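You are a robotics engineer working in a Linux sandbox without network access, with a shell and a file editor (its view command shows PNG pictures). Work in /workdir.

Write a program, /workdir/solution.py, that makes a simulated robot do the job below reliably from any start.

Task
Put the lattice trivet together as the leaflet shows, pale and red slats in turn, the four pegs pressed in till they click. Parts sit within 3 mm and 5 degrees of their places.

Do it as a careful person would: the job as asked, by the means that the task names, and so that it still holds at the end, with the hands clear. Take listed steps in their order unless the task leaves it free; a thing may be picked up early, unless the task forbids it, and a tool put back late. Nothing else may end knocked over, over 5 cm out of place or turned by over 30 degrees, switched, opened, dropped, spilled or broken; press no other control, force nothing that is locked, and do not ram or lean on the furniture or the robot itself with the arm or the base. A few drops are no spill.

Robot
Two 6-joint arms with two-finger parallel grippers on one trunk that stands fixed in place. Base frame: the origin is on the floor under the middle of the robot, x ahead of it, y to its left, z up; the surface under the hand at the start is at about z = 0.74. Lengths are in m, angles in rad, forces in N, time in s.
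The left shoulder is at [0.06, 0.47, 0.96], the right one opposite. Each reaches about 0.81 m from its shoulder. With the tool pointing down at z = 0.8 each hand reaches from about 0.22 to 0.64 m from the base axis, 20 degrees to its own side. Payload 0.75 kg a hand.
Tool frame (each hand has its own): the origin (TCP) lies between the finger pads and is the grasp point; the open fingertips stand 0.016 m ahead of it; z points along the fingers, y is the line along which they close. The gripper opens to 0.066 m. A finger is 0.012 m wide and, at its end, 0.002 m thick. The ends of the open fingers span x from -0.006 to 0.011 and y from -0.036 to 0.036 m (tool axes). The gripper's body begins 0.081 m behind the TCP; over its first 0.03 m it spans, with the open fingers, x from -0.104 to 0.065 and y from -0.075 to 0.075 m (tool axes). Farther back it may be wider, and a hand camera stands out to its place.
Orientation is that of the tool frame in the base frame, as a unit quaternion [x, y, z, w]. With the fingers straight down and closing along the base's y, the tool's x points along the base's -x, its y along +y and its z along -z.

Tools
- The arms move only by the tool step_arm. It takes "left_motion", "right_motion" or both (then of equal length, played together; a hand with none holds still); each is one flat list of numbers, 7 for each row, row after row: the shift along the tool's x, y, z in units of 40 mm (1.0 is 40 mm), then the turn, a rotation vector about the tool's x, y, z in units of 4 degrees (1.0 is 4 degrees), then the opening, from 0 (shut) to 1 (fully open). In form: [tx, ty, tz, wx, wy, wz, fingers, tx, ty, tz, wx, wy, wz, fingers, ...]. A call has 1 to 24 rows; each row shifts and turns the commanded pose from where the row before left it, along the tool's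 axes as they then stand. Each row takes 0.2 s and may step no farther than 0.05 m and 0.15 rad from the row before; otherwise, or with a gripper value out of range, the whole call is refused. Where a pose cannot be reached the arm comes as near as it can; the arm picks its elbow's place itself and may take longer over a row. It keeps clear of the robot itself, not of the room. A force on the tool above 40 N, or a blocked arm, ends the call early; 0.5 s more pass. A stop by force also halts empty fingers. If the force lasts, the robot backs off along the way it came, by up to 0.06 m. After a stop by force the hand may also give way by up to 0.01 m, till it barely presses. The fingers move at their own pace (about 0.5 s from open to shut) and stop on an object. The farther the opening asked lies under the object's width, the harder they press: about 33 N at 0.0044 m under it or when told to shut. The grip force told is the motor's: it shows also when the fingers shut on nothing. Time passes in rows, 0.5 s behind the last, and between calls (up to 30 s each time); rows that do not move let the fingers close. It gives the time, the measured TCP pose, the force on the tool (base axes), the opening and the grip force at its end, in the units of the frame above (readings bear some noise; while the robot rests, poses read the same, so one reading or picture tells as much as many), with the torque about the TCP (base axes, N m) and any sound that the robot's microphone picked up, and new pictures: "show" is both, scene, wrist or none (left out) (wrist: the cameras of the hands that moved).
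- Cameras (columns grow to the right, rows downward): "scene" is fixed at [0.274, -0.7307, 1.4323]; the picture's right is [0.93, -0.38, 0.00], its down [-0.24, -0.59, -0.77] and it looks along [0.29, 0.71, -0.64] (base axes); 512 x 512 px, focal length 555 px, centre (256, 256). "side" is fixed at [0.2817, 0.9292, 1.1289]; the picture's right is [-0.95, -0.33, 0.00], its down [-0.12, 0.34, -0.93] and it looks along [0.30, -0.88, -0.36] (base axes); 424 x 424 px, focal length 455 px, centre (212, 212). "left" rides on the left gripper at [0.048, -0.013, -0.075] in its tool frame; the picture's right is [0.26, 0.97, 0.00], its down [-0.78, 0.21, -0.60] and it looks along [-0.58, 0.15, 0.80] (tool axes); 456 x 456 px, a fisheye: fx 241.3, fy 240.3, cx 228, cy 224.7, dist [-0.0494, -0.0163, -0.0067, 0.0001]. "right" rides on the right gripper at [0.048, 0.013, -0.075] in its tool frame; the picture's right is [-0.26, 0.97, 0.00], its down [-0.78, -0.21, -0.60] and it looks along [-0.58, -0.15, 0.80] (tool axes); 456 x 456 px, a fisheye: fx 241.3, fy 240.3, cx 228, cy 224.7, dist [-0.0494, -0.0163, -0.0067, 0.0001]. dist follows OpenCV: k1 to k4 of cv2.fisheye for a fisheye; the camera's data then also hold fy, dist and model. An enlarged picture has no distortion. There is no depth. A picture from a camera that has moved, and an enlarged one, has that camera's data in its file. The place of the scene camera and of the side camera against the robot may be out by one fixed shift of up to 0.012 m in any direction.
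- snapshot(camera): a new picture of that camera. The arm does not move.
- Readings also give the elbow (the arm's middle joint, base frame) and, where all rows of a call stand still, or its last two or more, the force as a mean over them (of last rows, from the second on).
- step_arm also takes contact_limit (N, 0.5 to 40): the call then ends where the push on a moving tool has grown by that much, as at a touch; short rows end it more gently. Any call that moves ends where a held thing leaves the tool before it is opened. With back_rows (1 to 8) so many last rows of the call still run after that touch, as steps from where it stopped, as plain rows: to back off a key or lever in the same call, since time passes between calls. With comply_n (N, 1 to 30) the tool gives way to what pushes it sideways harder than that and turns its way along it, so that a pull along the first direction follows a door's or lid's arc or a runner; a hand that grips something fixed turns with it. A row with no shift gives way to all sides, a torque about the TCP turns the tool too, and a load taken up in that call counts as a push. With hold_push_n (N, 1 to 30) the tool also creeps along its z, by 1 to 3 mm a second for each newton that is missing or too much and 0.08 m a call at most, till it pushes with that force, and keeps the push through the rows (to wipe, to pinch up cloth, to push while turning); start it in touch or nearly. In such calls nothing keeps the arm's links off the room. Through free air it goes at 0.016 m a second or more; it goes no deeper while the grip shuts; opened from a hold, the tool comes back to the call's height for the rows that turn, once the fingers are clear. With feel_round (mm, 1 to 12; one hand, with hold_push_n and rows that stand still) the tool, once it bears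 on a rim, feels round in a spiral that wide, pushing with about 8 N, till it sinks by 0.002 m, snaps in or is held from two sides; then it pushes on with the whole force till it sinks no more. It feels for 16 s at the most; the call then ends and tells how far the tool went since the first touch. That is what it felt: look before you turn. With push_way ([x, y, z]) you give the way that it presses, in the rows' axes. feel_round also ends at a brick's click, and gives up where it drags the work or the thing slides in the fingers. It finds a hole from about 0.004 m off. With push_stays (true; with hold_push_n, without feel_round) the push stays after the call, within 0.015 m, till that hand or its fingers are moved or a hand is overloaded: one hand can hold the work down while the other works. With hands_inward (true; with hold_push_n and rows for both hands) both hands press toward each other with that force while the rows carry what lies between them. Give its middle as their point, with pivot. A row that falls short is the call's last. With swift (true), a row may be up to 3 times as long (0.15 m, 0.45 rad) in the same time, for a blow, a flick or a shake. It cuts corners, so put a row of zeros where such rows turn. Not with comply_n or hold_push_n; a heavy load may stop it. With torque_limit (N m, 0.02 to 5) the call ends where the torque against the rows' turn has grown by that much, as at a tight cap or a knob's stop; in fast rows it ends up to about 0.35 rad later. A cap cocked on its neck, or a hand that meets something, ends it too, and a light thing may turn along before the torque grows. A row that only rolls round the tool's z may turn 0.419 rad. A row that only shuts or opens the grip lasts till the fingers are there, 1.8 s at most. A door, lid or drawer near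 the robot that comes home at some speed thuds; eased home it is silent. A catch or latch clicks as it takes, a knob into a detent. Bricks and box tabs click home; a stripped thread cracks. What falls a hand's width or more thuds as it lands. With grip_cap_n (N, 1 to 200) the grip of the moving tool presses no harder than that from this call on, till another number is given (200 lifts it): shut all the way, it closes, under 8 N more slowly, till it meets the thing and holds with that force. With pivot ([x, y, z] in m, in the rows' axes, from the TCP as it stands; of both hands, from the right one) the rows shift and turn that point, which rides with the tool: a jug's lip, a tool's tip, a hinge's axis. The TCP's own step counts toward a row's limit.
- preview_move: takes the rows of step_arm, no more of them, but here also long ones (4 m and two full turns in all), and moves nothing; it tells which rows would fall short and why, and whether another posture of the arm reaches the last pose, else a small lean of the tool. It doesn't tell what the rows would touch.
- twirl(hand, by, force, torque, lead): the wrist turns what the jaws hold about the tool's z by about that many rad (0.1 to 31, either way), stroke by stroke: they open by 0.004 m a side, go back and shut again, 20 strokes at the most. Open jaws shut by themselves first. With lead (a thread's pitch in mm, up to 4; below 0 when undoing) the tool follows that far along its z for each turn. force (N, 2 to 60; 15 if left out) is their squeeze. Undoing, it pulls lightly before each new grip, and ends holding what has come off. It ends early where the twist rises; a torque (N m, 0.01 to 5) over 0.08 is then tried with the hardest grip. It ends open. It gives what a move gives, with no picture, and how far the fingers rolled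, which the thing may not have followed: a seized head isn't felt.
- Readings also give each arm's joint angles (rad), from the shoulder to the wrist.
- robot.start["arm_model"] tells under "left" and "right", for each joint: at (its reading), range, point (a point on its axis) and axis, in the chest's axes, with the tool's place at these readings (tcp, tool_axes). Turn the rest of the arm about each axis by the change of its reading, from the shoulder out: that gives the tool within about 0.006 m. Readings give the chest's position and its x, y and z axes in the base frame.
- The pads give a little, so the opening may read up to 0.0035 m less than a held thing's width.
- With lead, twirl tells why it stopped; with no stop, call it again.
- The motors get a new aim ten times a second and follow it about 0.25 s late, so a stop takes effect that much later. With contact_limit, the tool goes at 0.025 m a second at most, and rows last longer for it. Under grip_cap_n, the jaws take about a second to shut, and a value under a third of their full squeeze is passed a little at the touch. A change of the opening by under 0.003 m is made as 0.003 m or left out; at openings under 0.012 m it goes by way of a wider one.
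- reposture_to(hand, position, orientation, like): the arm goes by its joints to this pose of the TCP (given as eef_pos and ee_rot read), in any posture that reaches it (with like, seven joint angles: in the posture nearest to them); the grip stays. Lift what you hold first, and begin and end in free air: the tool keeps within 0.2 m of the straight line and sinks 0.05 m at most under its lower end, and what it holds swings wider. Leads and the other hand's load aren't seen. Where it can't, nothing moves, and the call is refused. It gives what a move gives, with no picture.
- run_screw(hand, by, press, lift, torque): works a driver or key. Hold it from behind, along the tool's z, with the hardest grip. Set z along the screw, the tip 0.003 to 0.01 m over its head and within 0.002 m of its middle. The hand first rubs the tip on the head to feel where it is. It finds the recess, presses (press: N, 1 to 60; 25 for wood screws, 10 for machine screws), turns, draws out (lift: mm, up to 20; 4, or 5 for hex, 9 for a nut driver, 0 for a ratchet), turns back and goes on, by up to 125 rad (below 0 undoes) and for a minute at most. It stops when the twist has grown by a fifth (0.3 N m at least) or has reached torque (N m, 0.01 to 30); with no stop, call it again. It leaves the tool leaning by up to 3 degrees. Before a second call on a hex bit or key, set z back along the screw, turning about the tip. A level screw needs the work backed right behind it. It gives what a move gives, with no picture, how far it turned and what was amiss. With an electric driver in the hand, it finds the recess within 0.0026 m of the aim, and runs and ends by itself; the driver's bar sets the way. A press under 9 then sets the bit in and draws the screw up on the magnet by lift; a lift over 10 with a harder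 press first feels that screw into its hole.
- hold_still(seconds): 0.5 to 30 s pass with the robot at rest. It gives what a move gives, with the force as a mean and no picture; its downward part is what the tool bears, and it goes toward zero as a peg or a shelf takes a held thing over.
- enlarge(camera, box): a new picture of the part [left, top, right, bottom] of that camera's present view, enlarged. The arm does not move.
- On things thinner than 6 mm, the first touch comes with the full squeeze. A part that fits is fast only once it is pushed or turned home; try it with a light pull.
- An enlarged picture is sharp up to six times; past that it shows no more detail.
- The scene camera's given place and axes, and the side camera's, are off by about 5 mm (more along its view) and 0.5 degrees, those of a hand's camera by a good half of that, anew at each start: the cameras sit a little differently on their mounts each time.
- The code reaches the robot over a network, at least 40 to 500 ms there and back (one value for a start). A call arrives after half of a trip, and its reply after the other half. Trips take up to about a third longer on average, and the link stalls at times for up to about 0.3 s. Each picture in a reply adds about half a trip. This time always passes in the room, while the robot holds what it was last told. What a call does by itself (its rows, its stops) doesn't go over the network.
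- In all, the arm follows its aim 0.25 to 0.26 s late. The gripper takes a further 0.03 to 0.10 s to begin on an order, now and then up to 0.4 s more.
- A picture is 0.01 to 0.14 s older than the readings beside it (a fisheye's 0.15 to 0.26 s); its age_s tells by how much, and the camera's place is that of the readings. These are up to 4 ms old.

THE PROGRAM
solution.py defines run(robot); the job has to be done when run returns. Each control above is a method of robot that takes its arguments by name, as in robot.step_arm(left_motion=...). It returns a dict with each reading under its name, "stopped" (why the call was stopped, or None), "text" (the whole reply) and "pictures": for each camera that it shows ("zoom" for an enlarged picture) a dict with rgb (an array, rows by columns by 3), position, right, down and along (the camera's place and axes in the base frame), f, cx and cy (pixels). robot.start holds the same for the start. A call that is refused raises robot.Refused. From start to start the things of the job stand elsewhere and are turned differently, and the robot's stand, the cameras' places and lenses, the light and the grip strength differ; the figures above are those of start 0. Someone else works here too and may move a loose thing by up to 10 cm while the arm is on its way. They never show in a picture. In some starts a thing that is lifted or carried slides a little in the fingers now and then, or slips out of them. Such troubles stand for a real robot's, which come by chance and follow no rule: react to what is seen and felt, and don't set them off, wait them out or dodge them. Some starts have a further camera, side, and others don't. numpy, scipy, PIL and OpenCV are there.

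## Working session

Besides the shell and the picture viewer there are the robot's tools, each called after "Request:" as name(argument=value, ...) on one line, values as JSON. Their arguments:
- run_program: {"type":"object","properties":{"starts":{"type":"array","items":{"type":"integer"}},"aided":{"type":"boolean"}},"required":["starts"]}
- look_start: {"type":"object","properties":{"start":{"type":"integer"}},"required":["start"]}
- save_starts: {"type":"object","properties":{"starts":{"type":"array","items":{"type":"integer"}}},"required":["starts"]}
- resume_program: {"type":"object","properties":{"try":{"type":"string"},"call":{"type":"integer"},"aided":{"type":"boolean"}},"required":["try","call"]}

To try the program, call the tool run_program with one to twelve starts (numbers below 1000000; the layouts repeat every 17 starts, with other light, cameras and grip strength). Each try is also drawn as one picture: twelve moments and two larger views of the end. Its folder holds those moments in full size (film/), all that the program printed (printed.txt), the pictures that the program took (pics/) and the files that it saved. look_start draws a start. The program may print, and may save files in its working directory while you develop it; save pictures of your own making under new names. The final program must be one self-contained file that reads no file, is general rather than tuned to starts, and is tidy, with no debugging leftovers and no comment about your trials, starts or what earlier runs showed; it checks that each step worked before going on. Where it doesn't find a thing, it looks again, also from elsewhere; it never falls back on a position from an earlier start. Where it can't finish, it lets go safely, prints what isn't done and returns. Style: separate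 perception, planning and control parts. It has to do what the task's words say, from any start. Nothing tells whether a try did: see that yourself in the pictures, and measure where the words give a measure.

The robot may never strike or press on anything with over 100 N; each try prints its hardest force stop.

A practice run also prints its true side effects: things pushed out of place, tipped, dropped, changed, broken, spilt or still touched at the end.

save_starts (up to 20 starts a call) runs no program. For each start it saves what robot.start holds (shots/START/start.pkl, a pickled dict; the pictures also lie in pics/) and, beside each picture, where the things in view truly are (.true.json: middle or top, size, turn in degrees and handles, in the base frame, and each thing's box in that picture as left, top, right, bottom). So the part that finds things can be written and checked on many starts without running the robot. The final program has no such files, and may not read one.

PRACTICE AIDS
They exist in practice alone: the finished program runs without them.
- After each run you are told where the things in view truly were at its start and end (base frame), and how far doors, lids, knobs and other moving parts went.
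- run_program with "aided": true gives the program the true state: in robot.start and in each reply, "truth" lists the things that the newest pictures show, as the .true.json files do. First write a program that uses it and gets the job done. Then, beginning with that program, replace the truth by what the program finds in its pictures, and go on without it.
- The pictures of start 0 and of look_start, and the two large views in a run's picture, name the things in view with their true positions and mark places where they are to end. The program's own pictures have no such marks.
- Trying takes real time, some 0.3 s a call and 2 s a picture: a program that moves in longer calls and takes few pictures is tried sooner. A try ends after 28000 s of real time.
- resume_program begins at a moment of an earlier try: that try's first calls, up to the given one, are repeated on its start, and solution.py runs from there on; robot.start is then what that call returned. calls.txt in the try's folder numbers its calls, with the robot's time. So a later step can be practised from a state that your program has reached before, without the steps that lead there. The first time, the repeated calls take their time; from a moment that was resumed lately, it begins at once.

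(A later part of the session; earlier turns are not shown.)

View /workdir/runs/043_start7/film.png

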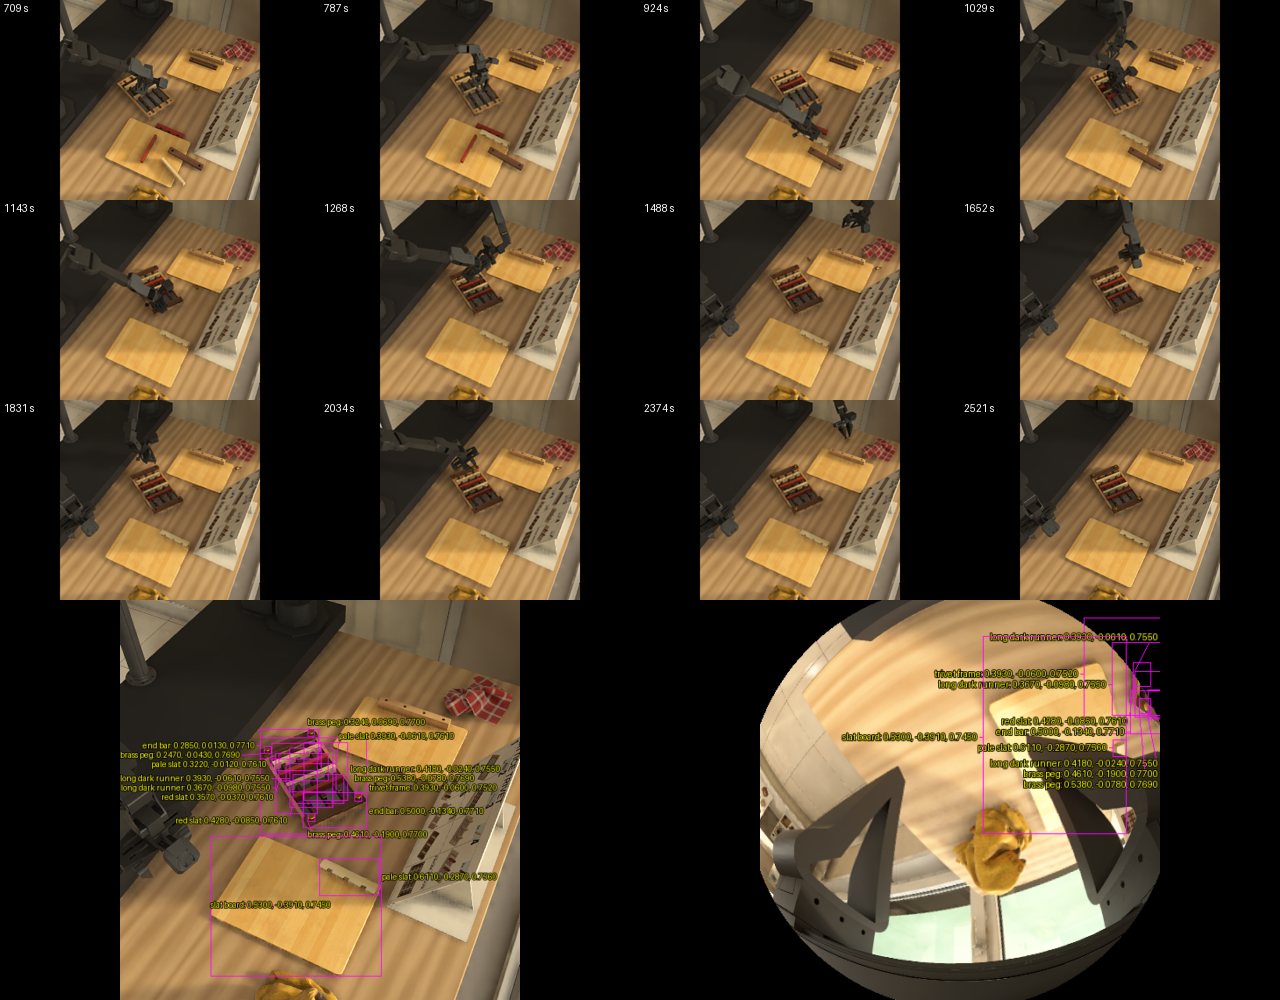

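```bash
cd /workdir; grep -nE "PICK|TROUBLE|seat|fit |SLIDE|handover|load |down |sight " runs/043_start7/notes.txt | cut -c1-220 | head -60; cat dev/harness.py
```

```text
5:#392  SLIDE red slat right [ 577.2 -252.3  745.4] [-0.4 34.   0. ]
13:#408  PICK red slat right [ 583.7 -225.7  745.7] 0.533 0.026 0.026 17.894 [-20.1  -0.    6.6]
19:#418 [n078] load 0.804 0.677 [ 2.7 -2.1  1.4 -1.4 -0.2 -0.6] 0.025
20:#418  handover 5.609 0.026
21:#422 [n079] load 0.741 0.687 [-0.3  1.9  0.2  0.1  0.1 -0.2] 0.025
26:#434 [n081] load 0.746 0.522 [ -0.2 -12.7   3.9   1.    0.1  -1.2] 0.025
27:#434  handover 2.682 0.012
28:#438 [n082] load 0.650 0.530 [-10.9  14.8  -3.8  -0.2  -0.3  -0.1] 0.025
33:#450 [n084] load 0.769 0.355 [13.2 11.6 -7.  -0.8  0.2 -2.3] 0.011
34:#450  fit red slat 7 0.005 right 1.073
35:#453 [n085] load 0.523 0.359 [ -1.  -24.   -4.1   0.6   0.    0.4] 0.011
39:#456 [n087] sight 0.563 0.638 [-0.6 11.7  0.8  0.3  0.7 -0.8]
40:#456 [n088] sight 0.563 0.638 [-0.6 11.7  0.8  0.3  0.7 -0.8]
52:#467 [n089] sight 0.695 0.626 [-21.4   4.4   2.6  -0.4  -1.2   0.9]
53:#467 [n090] sight 0.695 0.626 [-21.4   4.4   2.6  -0.4  -1.2   0.9]
54:#467  down -0.209 1.466 [ 0.3 -0.4  0.6]
58:#477 [n091] seat 7 0.694 0.740 [17.4  1.8 -1.6 -0.7 -0.3  0. ]
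59:#477 [n092] seat 7 0.694 0.740 [17.4  1.8 -1.6 -0.7 -0.3  0. ]
61:#477  PICK end bar left [552.8 240.6 756. ] 0.413 0.028 0.028 1.975 [-21.5  -0.   12.5]
66:#487 [n094] load 0.661 0.618 [-10.1 -10.6  -0.9   0.3  -0.2   1.2] 0.027
67:#487  fit end bar 8 0.182 left 0.972
68:#490 [n095] load 0.641 0.618 [ 1.8 38.9  3.1 -0.3  0.4  1.2] 0.027
73:#495 [n097] load 0.634 0.629 [ -7.3 -15.4   5.6   0.4   0.5   1.5] 0.027
74:#495  down -2.503 0.742 [-0.5  0.9 -0.9]
78:#504 [n098] seat 8 0.674 0.653 [38.2  2.5 -1.4  0.8  0.9 -1.1]
79:#504 [n099] seat 8 0.674 0.653 [38.2  2.5 -1.4  0.8  0.9 -1.1]
81:#504  PICK end bar right [ 705.9 -354.5  754.8] 0.712 0.028 0.028 23.682 [-16.2  -0.   25.6]
86:#514 [n101] load 0.671 0.541 [ -1.2 -12.2  -4.4   0.5  -0.2  -0.7] 0.027
87:#514  fit end bar 9 0.377 right 29.489
88:#518 [n102] load 0.766 0.542 [-4.4 -0.5  0.5  0.2 -0.1 -0. ] 0.027
93:#523 [n104] load 0.740 0.541 [-9.7 -5.7 -0.4  0.1 -0.4  0.8] 0.027
94:#523  down -1.254 1.284 [0.5 0.3 0. ]
98:#533 [n105] seat 9 0.746 0.686 [30.3  1.9 -4.1 -0.1 -0.6 -0.8]
99:#533 [n106] seat 9 0.746 0.686 [30.3  1.9 -4.1 -0.1 -0.6 -0.8]
103:#540  PICK peg left [484.5 339.2 750.4] 0.409 0.018 0.018 24.363 [ 2.5 -0.   9. ]
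108:#549  TROUBLE the fingers missed their hold 
116:#561  PICK peg left [545.5 346.1 750.2] 1.131 0.018 0.018 22.135 [ 2.5 -0.  13. ]
121:#570 [n115] load 0.810 0.604 [ 2.3 25.6 -4.  -1.9  0.3  2. ] 0.016
123:#571  fit peg 11 0.106 left 61.181
124:#574 [n117] load 0.928 0.610 [-3.1 -2.   5.7  0.9 -0.3 -2. ] 0.016
164:#624 [n124] load 0.864 0.624 [ -1.4 107.7   2.6  -1.2  -0.2   0. ] 0.016
166:#625  fit peg 10 inf left 65.957
167:#625  TROUBLE the peg does not go into its place 
175:#647 [n128] seat 8 0.694 0.886 [42.9  3.4  9.5  4.6  1.  -0.6]
176:#647 [n129] seat 8 0.694 0.886 [42.9  3.4  9.5  4.6  1.  -0.6]
179:#653 [n130] seat 8 0.682 0.887 [53.9  5.2  5.8  4.7  1.  -0.6]
180:#653 [n131] seat 8 0.682 0.887 [53.9  5.2  5.8  4.7  1.  -0.6]
181:#653  TROUBLE the end bar does not lie in its place 
191:#672  TROUBLE no end bar is in sight 
201:#724  PICK end bar left [290.3  16.2 770.4] 0.966 0.028 0.028 18.204 [-42.   -0.   28.4]
203:#727  TROUBLE the end bar is not where it was 
209:#733  PICK end bar left [290.3  16.1 770.3] 1.288 0.028 0.028 2.884 [74.5 -0.  12.5]
214:#742 [n159] load 0.417 0.402 [-10.2  32.8   0.5  -0.9  -0.1   1.2] 0.027
215:#742  fit end bar 8 0.204 left 1.646
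216:#745 [n160] load 0.358 0.402 [-4.5 -4.2  1.5  0.2 -0.2 -0.3] 0.027
221:#750 [n162] load 0.472 0.402 [ 2.9  3.2 -4.4 -0.5 -0.   0.8] 0.027
222:#750  down -0.521 0.591 [0.2 0.5 0. ]
226:#759 [n163] seat 8 0.645 0.806 [47.8  4.7  2.7 -0.2 -0.2 -0.3]
227:#759 [n164] seat 8 0.645 0.806 [47.8  4.7  2.7 -0.2 -0.2 -0.3]
229:#759  PICK peg left [358.9 180.6 751.2] 0.263 0.018 0.018 16.964 [ 2.5 -0.   9. ]
import pickle,sys,time,os,traceback,io
np.set_printoptions(precision=1,suppress=True,linewidth=250)
TEXTS=open('texts.txt','a'); NOTES=open('notes.txt','a'); COUNT=[0]; SHOTS=[0]; CLOCK=[0]
def draw(p,things,scale=1,around=()):
    im=cv2.resize(p.rgb,None,fx=scale,fy=scale,interpolation=cv2.INTER_CUBIC).copy()
    for t in things:
        e=EdgeSamples(p,t.shape,t.pose,around)
        for (u,v),pol in zip(e.pixels*scale,e.polarity): im[max(0,int(v-.5)):int(v+1.5),max(0,int(u-.5)):int(u+1.5)]=(0,160,255) if pol else (0,255,0)
    return im
def pack(p): return dict(side=p.arm.side,joints=p.joints,data=dict(p.data,rgb=cv2.imencode('.png',p.rgb)[1]),kin=p.arm.kinematics.__dict__,mount=p.arm.mount,gap=p.arm.gap,colour=p.arm.table_colour)
def note(*a,picture=None,things=(),pictures=()):
    tag=''
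    for p in ([picture] if picture is not None else pictures):
        SHOTS[0]+=1; tag=f'[n{SHOTS[0]:03d}]'
        pickle.dump(dict(pack(p),things=[(t.shape.name,t.pose) for t in things],fitted=sorted(JOB[0].scene.fitted)),open(f'n{SHOTS[0]:03d}.pkl','wb'))
    print(f'#{COUNT[0]}',tag,*[f'{x:.3f}' if isinstance(x,float) else x for x in a],file=NOTES,flush=True)
_call=Link.call
def _counted(self,control,**kw):
    try: r=_call(self,control,**kw)
    finally: COUNT[0]+=1
    CLOCK[0]=r['clock']
    extra=[l for l in r['text'].split('\n') if not l.startswith(('left','right','chest','clock','taken')) and 'stops so far' not in l and 'times; it has an f' not in l and l.strip()]
    if extra: note('   reply',[l.replace('; the commanded pose now lies on the row\'s line, as far along as the tool got','').replace('the force on the tool changed by as much as was asked','touch') for l in extra])
    if not COUNT[0]%50: print(list(r),r['text'],file=TEXTS,flush=True)
    return r
Link.call=_counted
SHAPES={s.name:s for s in (FRAME,RUNNER,PALE_SLAT,RED_SLAT,END_BAR,PEG,BOARD,HOLDER,LEAFLET)}
JOB=[None]
class Saver(pickle.Pickler):
    def persistent_id(s,o):
        if isinstance(o,Shape) and SHAPES.get(o.name) is o: return ('shape',o.name)
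        if isinstance(o,Link): return ('link',)
        if isinstance(o,type) and globals().get(o.__name__) is o and o.__module__ in(__name__,'<run_path>'): return ('class',o.__name__)
    def reducer_override(s,o):
        if type(o).__name__ in('Job','Worker','Scene','Arm','Thing','Kinematics','Lens','Sighting','Shape'): return object.__new__,(type(o),),o.__dict__
        return NotImplemented
LIMIT={'troubles':12,'clock':3800,'same':5}; TROUBLES=[0]; LAST=[]
class Abort(Exception): pass
_print=print
def print(*a,**k):
    if not k and str(a[0]).startswith('Trying again'):
        TROUBLES[0]+=1
        LAST.append(a[0])
        if TROUBLES[0]>LIMIT['troubles'] or (len(LAST)>=LIMIT['same'] and len(set(LAST[-LIMIT['same']:]))==1) or CLOCK[0]>LIMIT['clock']: _print(*a); raise Abort('troubles')
    _print(*a,**k)
_run0=run
def run(robot):
    try: _run0(robot)
    except Abort as e: _print('ABORT',e)
    _print(f'clock {CLOCK[0]:.0f} calls {COUNT[0]} cpu {time.process_time():.0f}')
def checkpoint(job,name):
    if CLOCK[0]>LIMIT['clock']: raise Abort('clock')
    with open(f'cp_{COUNT[0]}.pkl','wb') as f: Saver(f).dump((job,COUNT[0],SHOTS[0],{k:v for k,v in job.worker.link.reply.items() if k!='pictures'}))
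    note('== checkpoint',name,f'clock {CLOCK[0]:.0f} cpu {time.process_time():.0f}')
def restore(robot,path):
    link=Link(robot)
    class Loader(pickle.Unpickler):
        def persistent_load(s,k): return SHAPES[k[1]] if k[0]=='shape' else link if k[0]=='link' else globals()[k[1]]
    job,COUNT[0],SHOTS[0],reply=Loader(open(path,'rb')).load(); link.reply={**reply,**link.reply}; JOB[0]=job; return job
_init=Job.__init__
def _remember(self,robot): _init(self,robot); JOB[0]=self
Job.__init__=_remember
def resume_from(path):
    def init(self,robot):
        _init(self,robot) if 'left' in robot.start.get('pictures',{}) and 'right' in robot.start['pictures'] else None
        self.__dict__.update(restore(robot,'/workdir/runs/'+path).__dict__); JOB[0]=self
        for a in self.arms: a.reset_trim(); a.aim=a.joints
    Job.__init__=init; Job.get_ready=lambda self:None
```

```bash
cd /workdir; grep -nE "PICK|TROUBLE|seat|fit |SLIDE|handover|load |down |sight " runs/042_start7/notes.txt | cut -c1-220 | head -70; cat dev/nv.py; cat dev/nz.py
```

```text
10:#319  PICK pale slat right [ 682.  -438.3  762.5] 0.280 0.012 0.012 18.198 [-16.7  -0.   23.8]
16:#328 [n054] load 0.802 0.369 [-14.1  18.    1.1   7.2  -0.7  -0.5] 0.011
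17:#328  fit pale slat 5 0.336 right 19.087
18:#331 [n055] load 0.804 0.371 [ -5.4 -21.8   1.6   0.1  -0.1  -1.1] 0.011
22:#334 [n057] sight 0.776 0.680 [-3.1  1.7  0.6  0.8 -0.1  1. ]
23:#334 [n058] sight 0.776 0.680 [-3.1  1.7  0.6  0.8 -0.1  1. ]
31:#341 [n059] sight 0.697 0.604 [  0.1 -13.3  -2.5  -0.1   0.   -0.9]
32:#341 [n060] sight 0.697 0.604 [  0.1 -13.3  -2.5  -0.1   0.   -0.9]
33:#341  down -1.306 0.467 [ 0.3 -0.4 -0.4]
37:#351 [n061] seat 5 0.707 0.740 [ 9.9  3.3 -4.4 -0.9  0.1  0.2]
38:#351 [n062] seat 5 0.707 0.740 [ 9.9  3.3 -4.4 -0.9  0.1  0.2]
40:#351  PICK red slat right [ 537.7 -390.2  762.2] 0.124 0.012 0.012 1.727 [-20.  -0.  16.]
46:#360 [n064] load 0.538 0.418 [11.3  6.3  1.2 -0.4 -0.  -2.2] 0.011
47:#360  fit red slat 6 0.005 right 1.105
48:#363 [n065] load 0.818 0.358 [-6.6 76.3 -2.2 -0.8  0.   0.5] 0.011
52:#366 [n067] sight 0.766 0.648 [-6.6  1.3  1.3  0.2 -0.6  0.2]
53:#366 [n068] sight 0.766 0.648 [-6.6  1.3  1.3  0.2 -0.6  0.2]
63:#376 [n069] sight 0.684 0.626 [-1.9  2.3 -1.6 -0.3  0.3 -0.2]
64:#376 [n070] sight 0.684 0.626 [-1.9  2.3 -1.6 -0.3  0.3 -0.2]
65:#376  down 1.076 2.695 [ 0.  -0.3  1.9]
69:#386 [n071] seat 6 0.679 0.765 [20.3  1.1 -6.6 -0.9  0.1  0. ]
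70:#386 [n072] seat 6 0.679 0.765 [20.3  1.1 -6.6 -0.9  0.1  0. ]
74:#392  PICK red slat right [ 577.7 -252.4  745.2] 8.994 0.032 0.032 13.337 [ -6.4 -22.5  22.4]
79:#401  TROUBLE the fingers missed their hold 
85:#407  PICK red slat right [ 578.7 -252.   745.6] 9.058 0.026 0.026 8.719 [-59.1  -0.   19.5]
90:#416  TROUBLE the fingers missed their hold 
96:#422  PICK red slat right [ 578.9 -252.   745.4] 9.146 0.026 0.026 9.164 [64.1 -0.  19.5]
101:#432  TROUBLE the fingers missed their hold 
112:#486  PICK red slat right [ 578.6 -251.9  745.3] 9.308 0.026 0.026 14.298 [64.1 -0.   0.4]
118:#496  TROUBLE the fingers missed their hold 
124:#502  PICK red slat right [ 578.7 -251.8  745.7] 9.542 0.026 0.026 14.345 [-59.1  -0.    0.4]
130:#511  TROUBLE the fingers missed their hold 
from lib import *
ims=[]; size=300
for a in sys.argv[1:]:
    if a.startswith('='): size=int(a[1:]); continue
    if '_' in a: run=a; continue
    raw=a.endswith('r'); n=int(a.rstrip('r')); p,T=noted(run,n)
    im=cv2.resize(draw(p,[] if raw else T,1),(size,size),interpolation=cv2.INTER_AREA); cv2.putText(im,run.split('start')[1]+':'+str(n),(5,20),0,.6,(255,255,255),2); ims.append(im)
mont(ims,min(1250//size,len(ims)))
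from lib import *
ims=[]; half=int([a[1:] for a in sys.argv if a.startswith('=')][0]) if any(a.startswith('=') for a in sys.argv) else 50
for a in sys.argv[1:]:
    if a.startswith('='): continue
    if '_' in a: run=a; continue
    raw=a.endswith('r'); n=int(a.rstrip('r')); p,T=noted(run,n)
    k=330//(2*half)+1; im=draw(p,[] if raw else T,k)
    c=p.pixels(T[0].position[None])[0] if T else np.array([228,228]); u,v=(np.clip(c,half,456-half)*k).astype(int); h=half*k
    im=cv2.resize(im[v-h:v+h,u-h:u+h],(300,300),interpolation=cv2.INTER_AREA); cv2.putText(im,run.split('start')[1]+':'+str(n),(5,20),0,.6,(255,255,255),2); ims.append(im)
mont(ims,min(4,len(ims)))
```

```bash
cd /workdir; ls runs/042_start7/film runs/042_start7/*.txt; tail -30 runs/042_start7/printed.txt | cut -c1-300; cd dev; python3 nv.py 042_start7 =400 61r 62r 71r 043_start7 91r 105r 106r
```

```text
runs/042_start7/calls.txt
runs/042_start7/notes.txt
runs/042_start7/printed.txt
runs/042_start7/texts.txt

runs/042_start7/film:
00_0s.png
01_43s.png
02_81s.png
03_114s.png
04_191s.png
05_268s.png
06_379s.png
07_532s.png
08_731s.png
09_860s.png
10_1007s.png
11_1127s.png
Trying again: the fingers missed their hold.
Trying again: the fingers missed their hold.
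Trying again: the fingers missed their hold.
Trying again: the fingers missed their hold.
Trying again: the fingers missed their hold.
ABORT troubles
clock 1127 calls 511 cpu 67
```

View /workdir/pics/m.png

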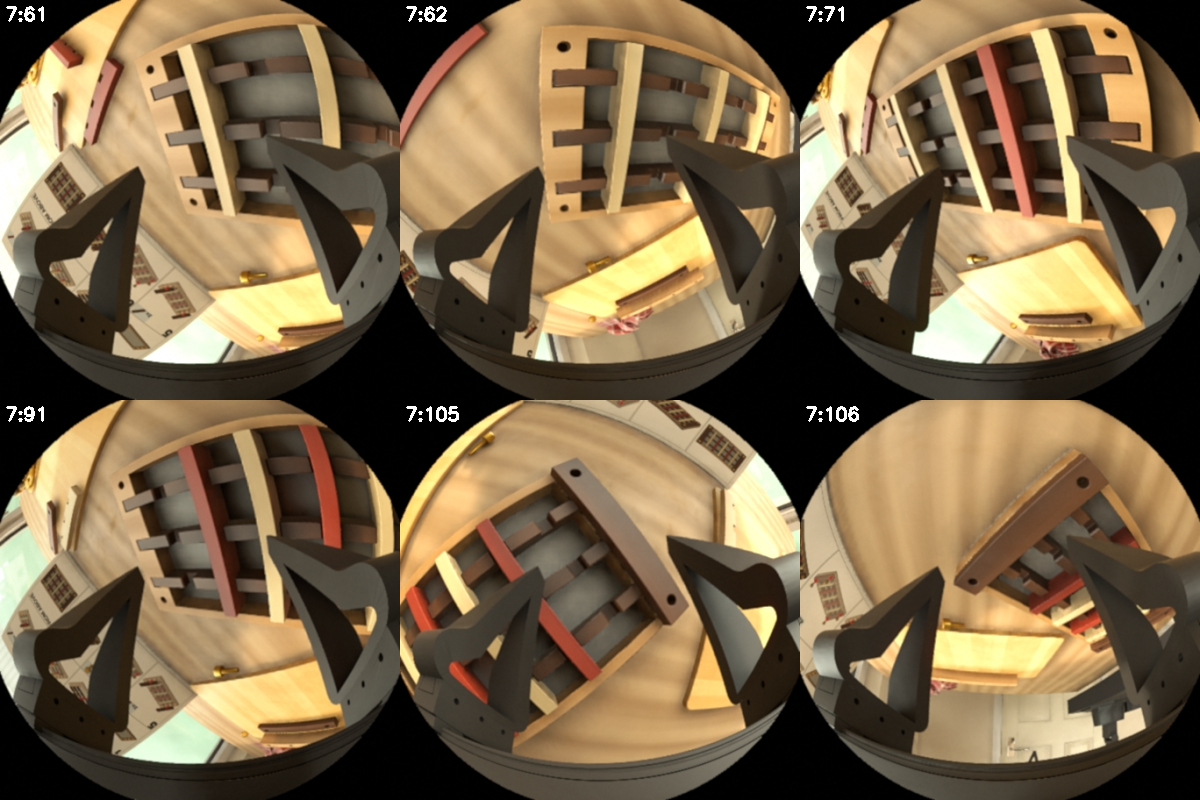

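```bash
cd /workdir; cat src/p5_arm.py; sed -n 100,170p runs/043_start7/notes.txt | cut -c1-200
```

```text
# =============================================================================
# Control: one arm
# =============================================================================

FAST, SLOW = 0.04, 0.002
EMPTY_GAP = 0.004


class Link:
    """The robot, and the readings that it gave last."""

    def __init__(self, robot):
        self.robot, self.reply = robot, robot.start

    def call(self, control, **arguments):
        try:
            self.reply = {**self.reply, **getattr(self.robot, control)(**arguments)}
        except self.robot.Refused as refusal:
            raise Trouble(f"{control} was refused: {refusal}") from None
        return self.reply

    def heard(self, sound):
        return any(line.startswith("heard") and sound in line for line in self.reply["text"].splitlines())


class Arm:
    """Moves one arm to true poses, making up for its joints' offsets, sag and friction."""

    FRICTION = np.array([2.4, 5.8, 6.3, 2.2, 2.9, 2.8]) * 1e-3
    SLACK = np.array([0.5, 1.5, 1.5, 1.5, 2.0, 1.5]) * 1e-3
    COMPLIANCE = np.array([3.2, 3.2, 3.2, 15, 15, 15]) * 1e-3
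    ROW_SHIFT, ROW_TURN, MOST_ROWS = 0.04, 4 * DEG, 24

    def __init__(self, link, side):
        self.link, self.side = link, side
        self.nominal = self.kinematics = Kinematics(side)
        self.lens = Lens(link.reply["pictures"][side])
        self.mount = inverse(self.read_tool) @ camera_pose(link.reply["pictures"][side])
        self.command = self.aim = self.joints
        self.ways = np.zeros(6)
        self.reset_trim()
        self.opening = 1.0
        self.load = self.table_colour = None

    def reading(self, name):
        return np.array(self.link.reply[f"{self.side}_{name}"])

    @property
    def read_tool(self):
        return pose(Rotation.from_quat(self.reading("ee_rot")).as_matrix(), self.reading("eef_pos"))

    @property
    def joints(self):
        return self.nominal.joints(self.read_tool)

    @property
    def tool(self):
        return self.kinematics.tool(self.joints)

    @property
    def gap(self):
        return float(self.reading("finger_gap"))

    @property
    def force(self):
        return self.reading("wrist_force")

    @property
    def held(self):
        """The load in the base frame."""
        return Thing(self.load.shape, self.tool @ self.load.pose)

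    @property
    def bulk(self):
        """The hand, the forearm and the load, as things in the other arm's way."""
        forearm = self.kinematics.links(self.joints)[0] @ spin(Y, self.joints[2])
        return [Thing(hand_for(self.gap), self.tool), Thing(FOREARM_BULK, forearm)] + ([self.held] if self.load else [])

    def picture(self, calibrated=True):
        return Picture(self, self.link.call("snapshot", camera=self.side)["pictures"][self.side], calibrated)

    def close_up(self, points):
        """An enlarged picture of these points."""
        pixels = self.lens.project(apply(inverse(self.tool @ self.mount), points))
        size = int(np.clip(np.ptp(pixels, axis=0).max() + 30, 80, self.lens.size))
        corner = np.clip((pixels.min(0) + pixels.max(0) - size) / 2, 0, self.lens.size - size).astype(int)
        reply = self.link.call("enlarge", camera=self.side, box=np.r_[corner, corner + size].tolist())
        return Picture(self, reply["pictures"]["zoom"])

    def check_hold(self):
        if self.load and self.gap < EMPTY_GAP:
            raise Trouble(f"the {self.load.shape.name} has left the {self.side} hand")

    def reset_trim(self):
        """Forgets what was learnt about each joint's sag and friction, which change with the posture."""
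        self.trim, self.trim_doubt = np.zeros((6, 2)), np.tile(np.diag([0.002, 0.0015]) ** 2, (6, 1, 1))

    def lead(self, joints):
        """How far the command has to be ahead of joints that move in their present ways."""
        load = self.kinematics.shoulder_load(joints)
        sag = np.array([0, 0.002 + 0.0032 * load, 0.0055, 0, 0, 0])
        return self.ways * (self.FRICTION + [0, 0.002 * load, 0, 0, 0, 0] + self.trim[:, 1]) - sag + self.trim[:, 0]

    def reposture(self, command):
        """Goes by the joints to a posture in free air, if there is a way; this also makes the command known."""
        goal = self.nominal.tool(command)
        with contextlib.suppress(Trouble):
            self.link.call("reposture_to", hand=self.side, position=goal[:3, 3].tolist(),
                           orientation=Rotation.from_matrix(goal[:3, :3]).as_quat().tolist(),
                           like=np.insert(command, 2, 0).tolist())
            self.command = command
        self.check_hold()

    def lose_track(self):
        """Takes the command to lie where the arm has come to rest."""
        self.ways = np.zeros(6)
        self.reset_trim()
        self.command = self.joints + self.lead(self.joints)

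    def send(self, commands, still=1, **options):
        """Plays joint commands as rows; tells whether they ran to their end."""
        poses = self.nominal.tool(np.array([self.command] + list(commands) + list(commands[-1:]) * still))
        steps = twist_of(inverse(poses[:-1]) @ poses[1:])
        rows = np.c_[steps[:, 3:] / self.ROW_SHIFT, steps[:, :3] / self.ROW_TURN, np.full(len(steps), self.opening)]
        self.command = commands[-1]
        for batch in np.array_split(rows, -(-len(rows) // self.MOST_ROWS)):
            if self.link.call("step_arm", **{self.side + "_motion": batch.ravel().tolist()}, **options)["stopped"]:
                self.lose_track()
                self.check_hold()
                return False
        self.check_hold()
        return True

    def rows_between(self, start, end, pace):
        """Joint commands from start to end that move the tool by at most pace each."""
        tools = self.nominal.tool(np.linspace(start, end, 9))
        steps = twist_of(inverse(tools[:-1]) @ tools[1:])
        count = 8 * max(norm(steps[:, 3:]).max() / pace, norm(steps[:, :3]).max() / min(0.135, 6 * pace))
        return list(np.linspace(start, end, int(count) + 2)[1:])

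    def levers(self, joints):
        """How fast the tool rises with each joint."""
        return (self.kinematics.tool(joints + MM * np.eye(6)) - self.kinematics.tool(joints))[:, 2, 3] / MM

    def follow(self, path, pace=FAST, push=0, **options):
        """Moves through true joint postures, bearing down with a push."""
        joints, commands = self.joints, [self.command]
        windup = -push * self.COMPLIANCE * self.levers(joints)
        for goal in path:
            moving = np.abs(goal - joints) > np.where((goal - joints) * self.ways > 0, 0, self.SLACK)
            self.ways = np.where(moving, np.sign(goal - joints), self.ways)
            commands += self.rows_between(commands[-1], joints + self.lead(joints) + windup, max(pace, 2 * SLOW))[:-1]
            joints = np.where(moving, goal, joints)
            commands += self.rows_between(commands[-1], joints + self.lead(joints) + windup, pace)
        self.aim = joints
        return self.send(commands[1:], **options)

    def line(self, goal, pace=FAST / 2, **options):
        """Moves the tool straight to a pose."""
        step = twist_of(inverse(self.tool) @ goal)
        count = int(max(norm(step[3:]) / 0.015, norm(step[:3]) / 0.1)) + 1
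        tools = between(self.tool, goal, np.arange(1, count + 1) / count)
        return self.follow(self.kinematics.joints(tools), pace, **options)

    def ease(self, goal):
        """Moves slowly through free air to a pose, and learns from how far each joint misses."""
        if self.line(goal, SLOW):
            effects = np.c_[np.ones(6), self.ways]
            spreads = (self.trim_doubt @ effects[..., None])[..., 0]
            gains = spreads / ((spreads * effects).sum(1, keepdims=True) + 0.0004 ** 2)
            self.trim += gains * np.clip(self.aim - self.joints, -0.02, 0.02)[:, None]
            self.trim_doubt += 0.0005 ** 2 * np.eye(2) - gains[..., None] * spreads[:, None]
            note('   ease', (self.tool - goal)[:3, 3] * 1000, (self.joints - self.aim) * 1000, self.ways.astype(int))

    def settle(self, goal):
        """Eases to a pose till the tool stands plumb with it."""
        for _ in range(4):
            self.ease(goal)
            if norm((self.tool - goal)[:3, 3] * [1, 1, 0.5]) < 0.8 * MM:
                break

    def bear_down(self, tool, force):
        """Presses straight down with a force, keeping the hand plumb over a tool pose."""
        goal = self.kinematics.joints(shift((self.tool - tool)[2, 3] * Z) @ tool)
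        levers = self.levers(goal)
        self.ways = np.where(np.abs(levers) > 0.03, -np.sign(levers), self.ways)
        self.trim[:, 0] += 0.6 * (goal - self.joints)
        command = goal + self.lead(goal) - force * self.COMPLIANCE * levers
        return self.send(self.rows_between(self.command, command, SLOW), still=2)

    def grip(self, gap, **options):
        """Opens or shuts the fingers towards a gap."""
        self.opening = float(np.clip(gap / FULL_OPENING, 0, 1))
        self.send([self.command], **options)


#533  == checkpoint [10, 11, 12, 13] clock 1161 cpu 28
#540 [n107] search [483.4 339.3 760. ] 0.045 [('peg', array([485., 339., 750.]), 78, 0.74, 0.82)]
#540 [n108] search [483.4 339.3 760. ] 0.045 [('peg', array([485., 339., 750.]), 78, 0.74, 0.82)]
#540  PICK peg left [484.5 339.2 750.4] 0.409 0.018 0.018 24.363 [ 2.5 -0.   9. ]
#543 [n109] pick peg 0.732 0.757 0.527 [23.3  8.8 -4.9  1.6 -1.8  8.4]
#545     ease [ 1.8 -5.2 12.7] [ 10.3 -24.1  -5.9  -1.4  17.2   4.7] [-1  1  1 -1 -1  1]
#546     reply ['stopped in row 9 (left hand): the force on the tool passed its limit at 46 N (the readings are from after the stop); the commanded pose is now the measured one']
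#546  close_on [ 28.7   3.6 -12.1  -1.   -4.2 -31.7] stopped in row 9 (left hand): the force on the tool passed its limit at 46 N (the readings are from after the stop); the commanded pose is now the 
#549  TROUBLE the fingers missed their hold 
#555 [n110] search [482.  330.8 760. ] 0.050 [('peg', array([484., 339., 751.]), 78, 0.72, 0.78)]
#555 [n111] search [482.  330.8 760. ] 0.050 [('peg', array([484., 339., 751.]), 78, 0.72, 0.78)]
#555  boards [np.float64(0.7851417846981823)]
#555  drags 0.264 0 False
#555  == checkpoint [10, 11, 12, 13] clock 1206 cpu 37
#561 [n112] search [545.2 346.8 760. ] 0.045 [('peg', array([545., 346., 750.]), 76, 0.58, 0.82)]
#561 [n113] search [545.2 346.8 760. ] 0.045 [('peg', array([545., 346., 750.]), 76, 0.58, 0.82)]
#561  PICK peg left [545.5 346.1 750.2] 1.131 0.018 0.018 22.135 [ 2.5 -0.  13. ]
#564 [n114] pick peg 0.538 0.716 0.828 [-21.5  24.6   4.7   1.1   0.7   0.3]
#566     ease [-0.7  0.2  0. ] [ -1.3  -1.3   1.1  10.6   0.9 -10.4] [-1  1 -1 -1 -1  1]
#567  close_on [-1.1  4.7 -7.1  1.3  0.7 -1.3] None
#568  gap 0.016
#570 [n115] load 0.810 0.604 [ 2.3 25.6 -4.  -1.9  0.3  2. ] 0.016
#571 [n116] closely 0.556 0.616 [  7.   20.  -12.5  -1.9   0.6   1.6]
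#571  fit peg 11 0.106 left 61.181
#574 [n117] load 0.928 0.610 [-3.1 -2.   5.7  0.9 -0.3 -2. ] 0.016
#575 [n118] closely 0.837 0.621 [ -4.5 -15.5   8.2   1.3  -0.4  -2.8]
#575 [n119] frame 0.743 0.485 [ 4.7 -2.7 -2.6  1.2  0.8  1.4]
#575  endbar 8 0.631 0.472 [38.2  2.5 -2.5 -2.   0.6 -1.1]
#576     ease [0.5 0.4 0.2] [-0.3  1.6 -6.2 -6.4  4.6  7.1] [ 1  1 -1  1 -1 -1]
#577     ease [ 0.2  0.3 -0.3] [-0.5 -1.   2.3 -0.2 -3.  -3.3] [ 1  1 -1  1 -1 -1]
#580  hole 0.7563508 [1.8 3.  0. ]
#580 [n120] over left [0.9, 0.9] 0.585 [-0.4  0.8 -0. ]
#580  hole 0.6988672 [0.4 1.4 0. ]
#580 [n121] over right [0.91, 0.91] 0.488 [-1.4  0.1 -0.5]
#580  aim [-1.  -2.4  5.7] [0.3 0.9] [-1.6 -1.6  0.1]
#581     ease [ 0.9  0.4 -1.2] [-1.1  1.5 -1.2 -2.9 -3.1 -4.7] [-1 -1  1 -1  1 -1]
#582     ease [ 0.4 -0.1 -0.2] [-0.1  0.2 -0.9 -0.7 -1.3 -2.9] [ 1 -1  1  1  1  1]
#584  hole 0.73308563 [1.4 2.4 0. ]
#584 [n122] over left [0.89, 0.9] 0.615 [-0.1 -0.2 -0. ]
#584  hole 0.7194147 [0.  1.4 0. ]
#584 [n123] over right [0.86, 0.86] 0.511 [-1.5 -0.3  0. ]
#584  aim [ 1.  -0.5  6.1] [0.1 1.1] [-1.2 -2.   0.3]
#585     ease [-0.2 -0.8 -0. ] [ 1.9 -2.5  3.4  2.  -6.7 -3.5] [ 1  1  1  1 -1 -1]
#586     ease [-1.2  0.3 -2.4] [0.5 5.9 1.  2.2 1.1 3.9] [-1  1 -1 -1  1  1]
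#587     ease [0.1 0.9 0.5] [-0.8 -0.3 -2.6 -5.5  3.8 -2.1] [-1 -1 -1 -1  1 -1]
#588     ease [0.2 0.5 1.1] [-0.  -4.4  1.8 -4.3 -1.4 -0.3] [ 1 -1  1  1 -1  1]
#589  bar [-1.1 -0.1 -4.8] [-5.5  4.1  2.3]
#590     ease [-0.4 -0.6  0.5] [ 0.3 -0.8  2.8  5.6  1.2 -3.5] [-1  1 -1 -1 -1 -1]
#592  probe [-0.7  1.   5. ] [0. 0. 0.] [-2.2  2.7  9.1]
#594     ease [ 0.4 -0.  -1.2] [-0.2  1.9 -0.1  0.2 -3.5 -3.6] [-1 -1 -1  1  1  1]
#596  probe [3.7 1.6 5.1] [2.8 0.  0. ] [ 3.9 -2.3  6.9]
#598     ease [ 1.1  0.1 -0.3] [-2.1  2.1 -2.3  1.8  0.5  4.6] [ 1 -1  1  1 -1 -1]
#600  probe [-2.2  3.5  4.8] [-1.4  2.4  0. ] [-2.2  1.6  9.3]
#602     ease [-0.4  0.5  0.7] [ 0.2  0.7 -4.  -4.8  7.   0.6] [ 1  1 -1  1 -1  1]
#604  probe [-1.8 -2.5  4.1] [-1.4 -2.4  0. ] [ 2.7 -4.   5. ]
#606     ease [ 0.4 -0.6 -0.2] [-0.1 -0.9  3.3  4.9 -5.8 -4.5] [-1 -1  1  1  1  1]
#608  probe [1.1 4.4 4.6] [1.4 2.4 0. ] [-7.7  7.6 12.8]
#610     ease [ 2.9 -1.6 -1.2] [-1.4  4.3 -5.5  5.7 -8.8 -3.4] [ 1 -1  1  1 -1 -1]
#612  probe [-2.2 -0.7  6.9] [-2.8  0.   0. ] [ 2.4 -3.1  6.2]
#614     ease [-0.8  0.7 -0.9] [ 0.8 -2.   5.2 -3.  -4.4  2.4] [-1  1 -1  1  1  1]
#616  probe [ 2.7 -2.   4.7] [ 1.4 -2.4  0. ] [ 4.6 -1.2 11. ]
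#618     ease [0.4 0.6 0.2] [-0.9 -1.5  0.7 -2.5 -0.7  2.9] [ 1 -1  1 -1 -1 -1]
#620  probe [-2.3 -2.9  4.9] [-1.4 -2.4  0. ] [ 5.4 -5.2  7. ]
#622     ease [-0.2  2.   1.4] [-3.8 -4.2  6.1  0.7  5.  -2.3] [-1  1 -1 -1  1  1]
#624 [n124] load 0.864 0.624 [ -1.4 107.7   2.6  -1.2  -0.2   0. ] 0.016
#625 [n125] closely 0.798 0.623 [ -3.  100.1   5.5  -1.1  -0.1  -0.4]
#625  fit peg 10 inf left 65.957
#625  TROUBLE the peg does not go into its place 
#640 [n126] search [359.6 179.7 760. ] 0.050 [('peg', array([359., 181., 751.]), 76, 0.84, 0.72)]
#640 [n127] search [359.6 179.7 760. ] 0.050 [('peg', array([359., 181., 751.]), 76, 0.84, 0.72)]
#640  boards [np.float64(0.7712571007201288)]
```

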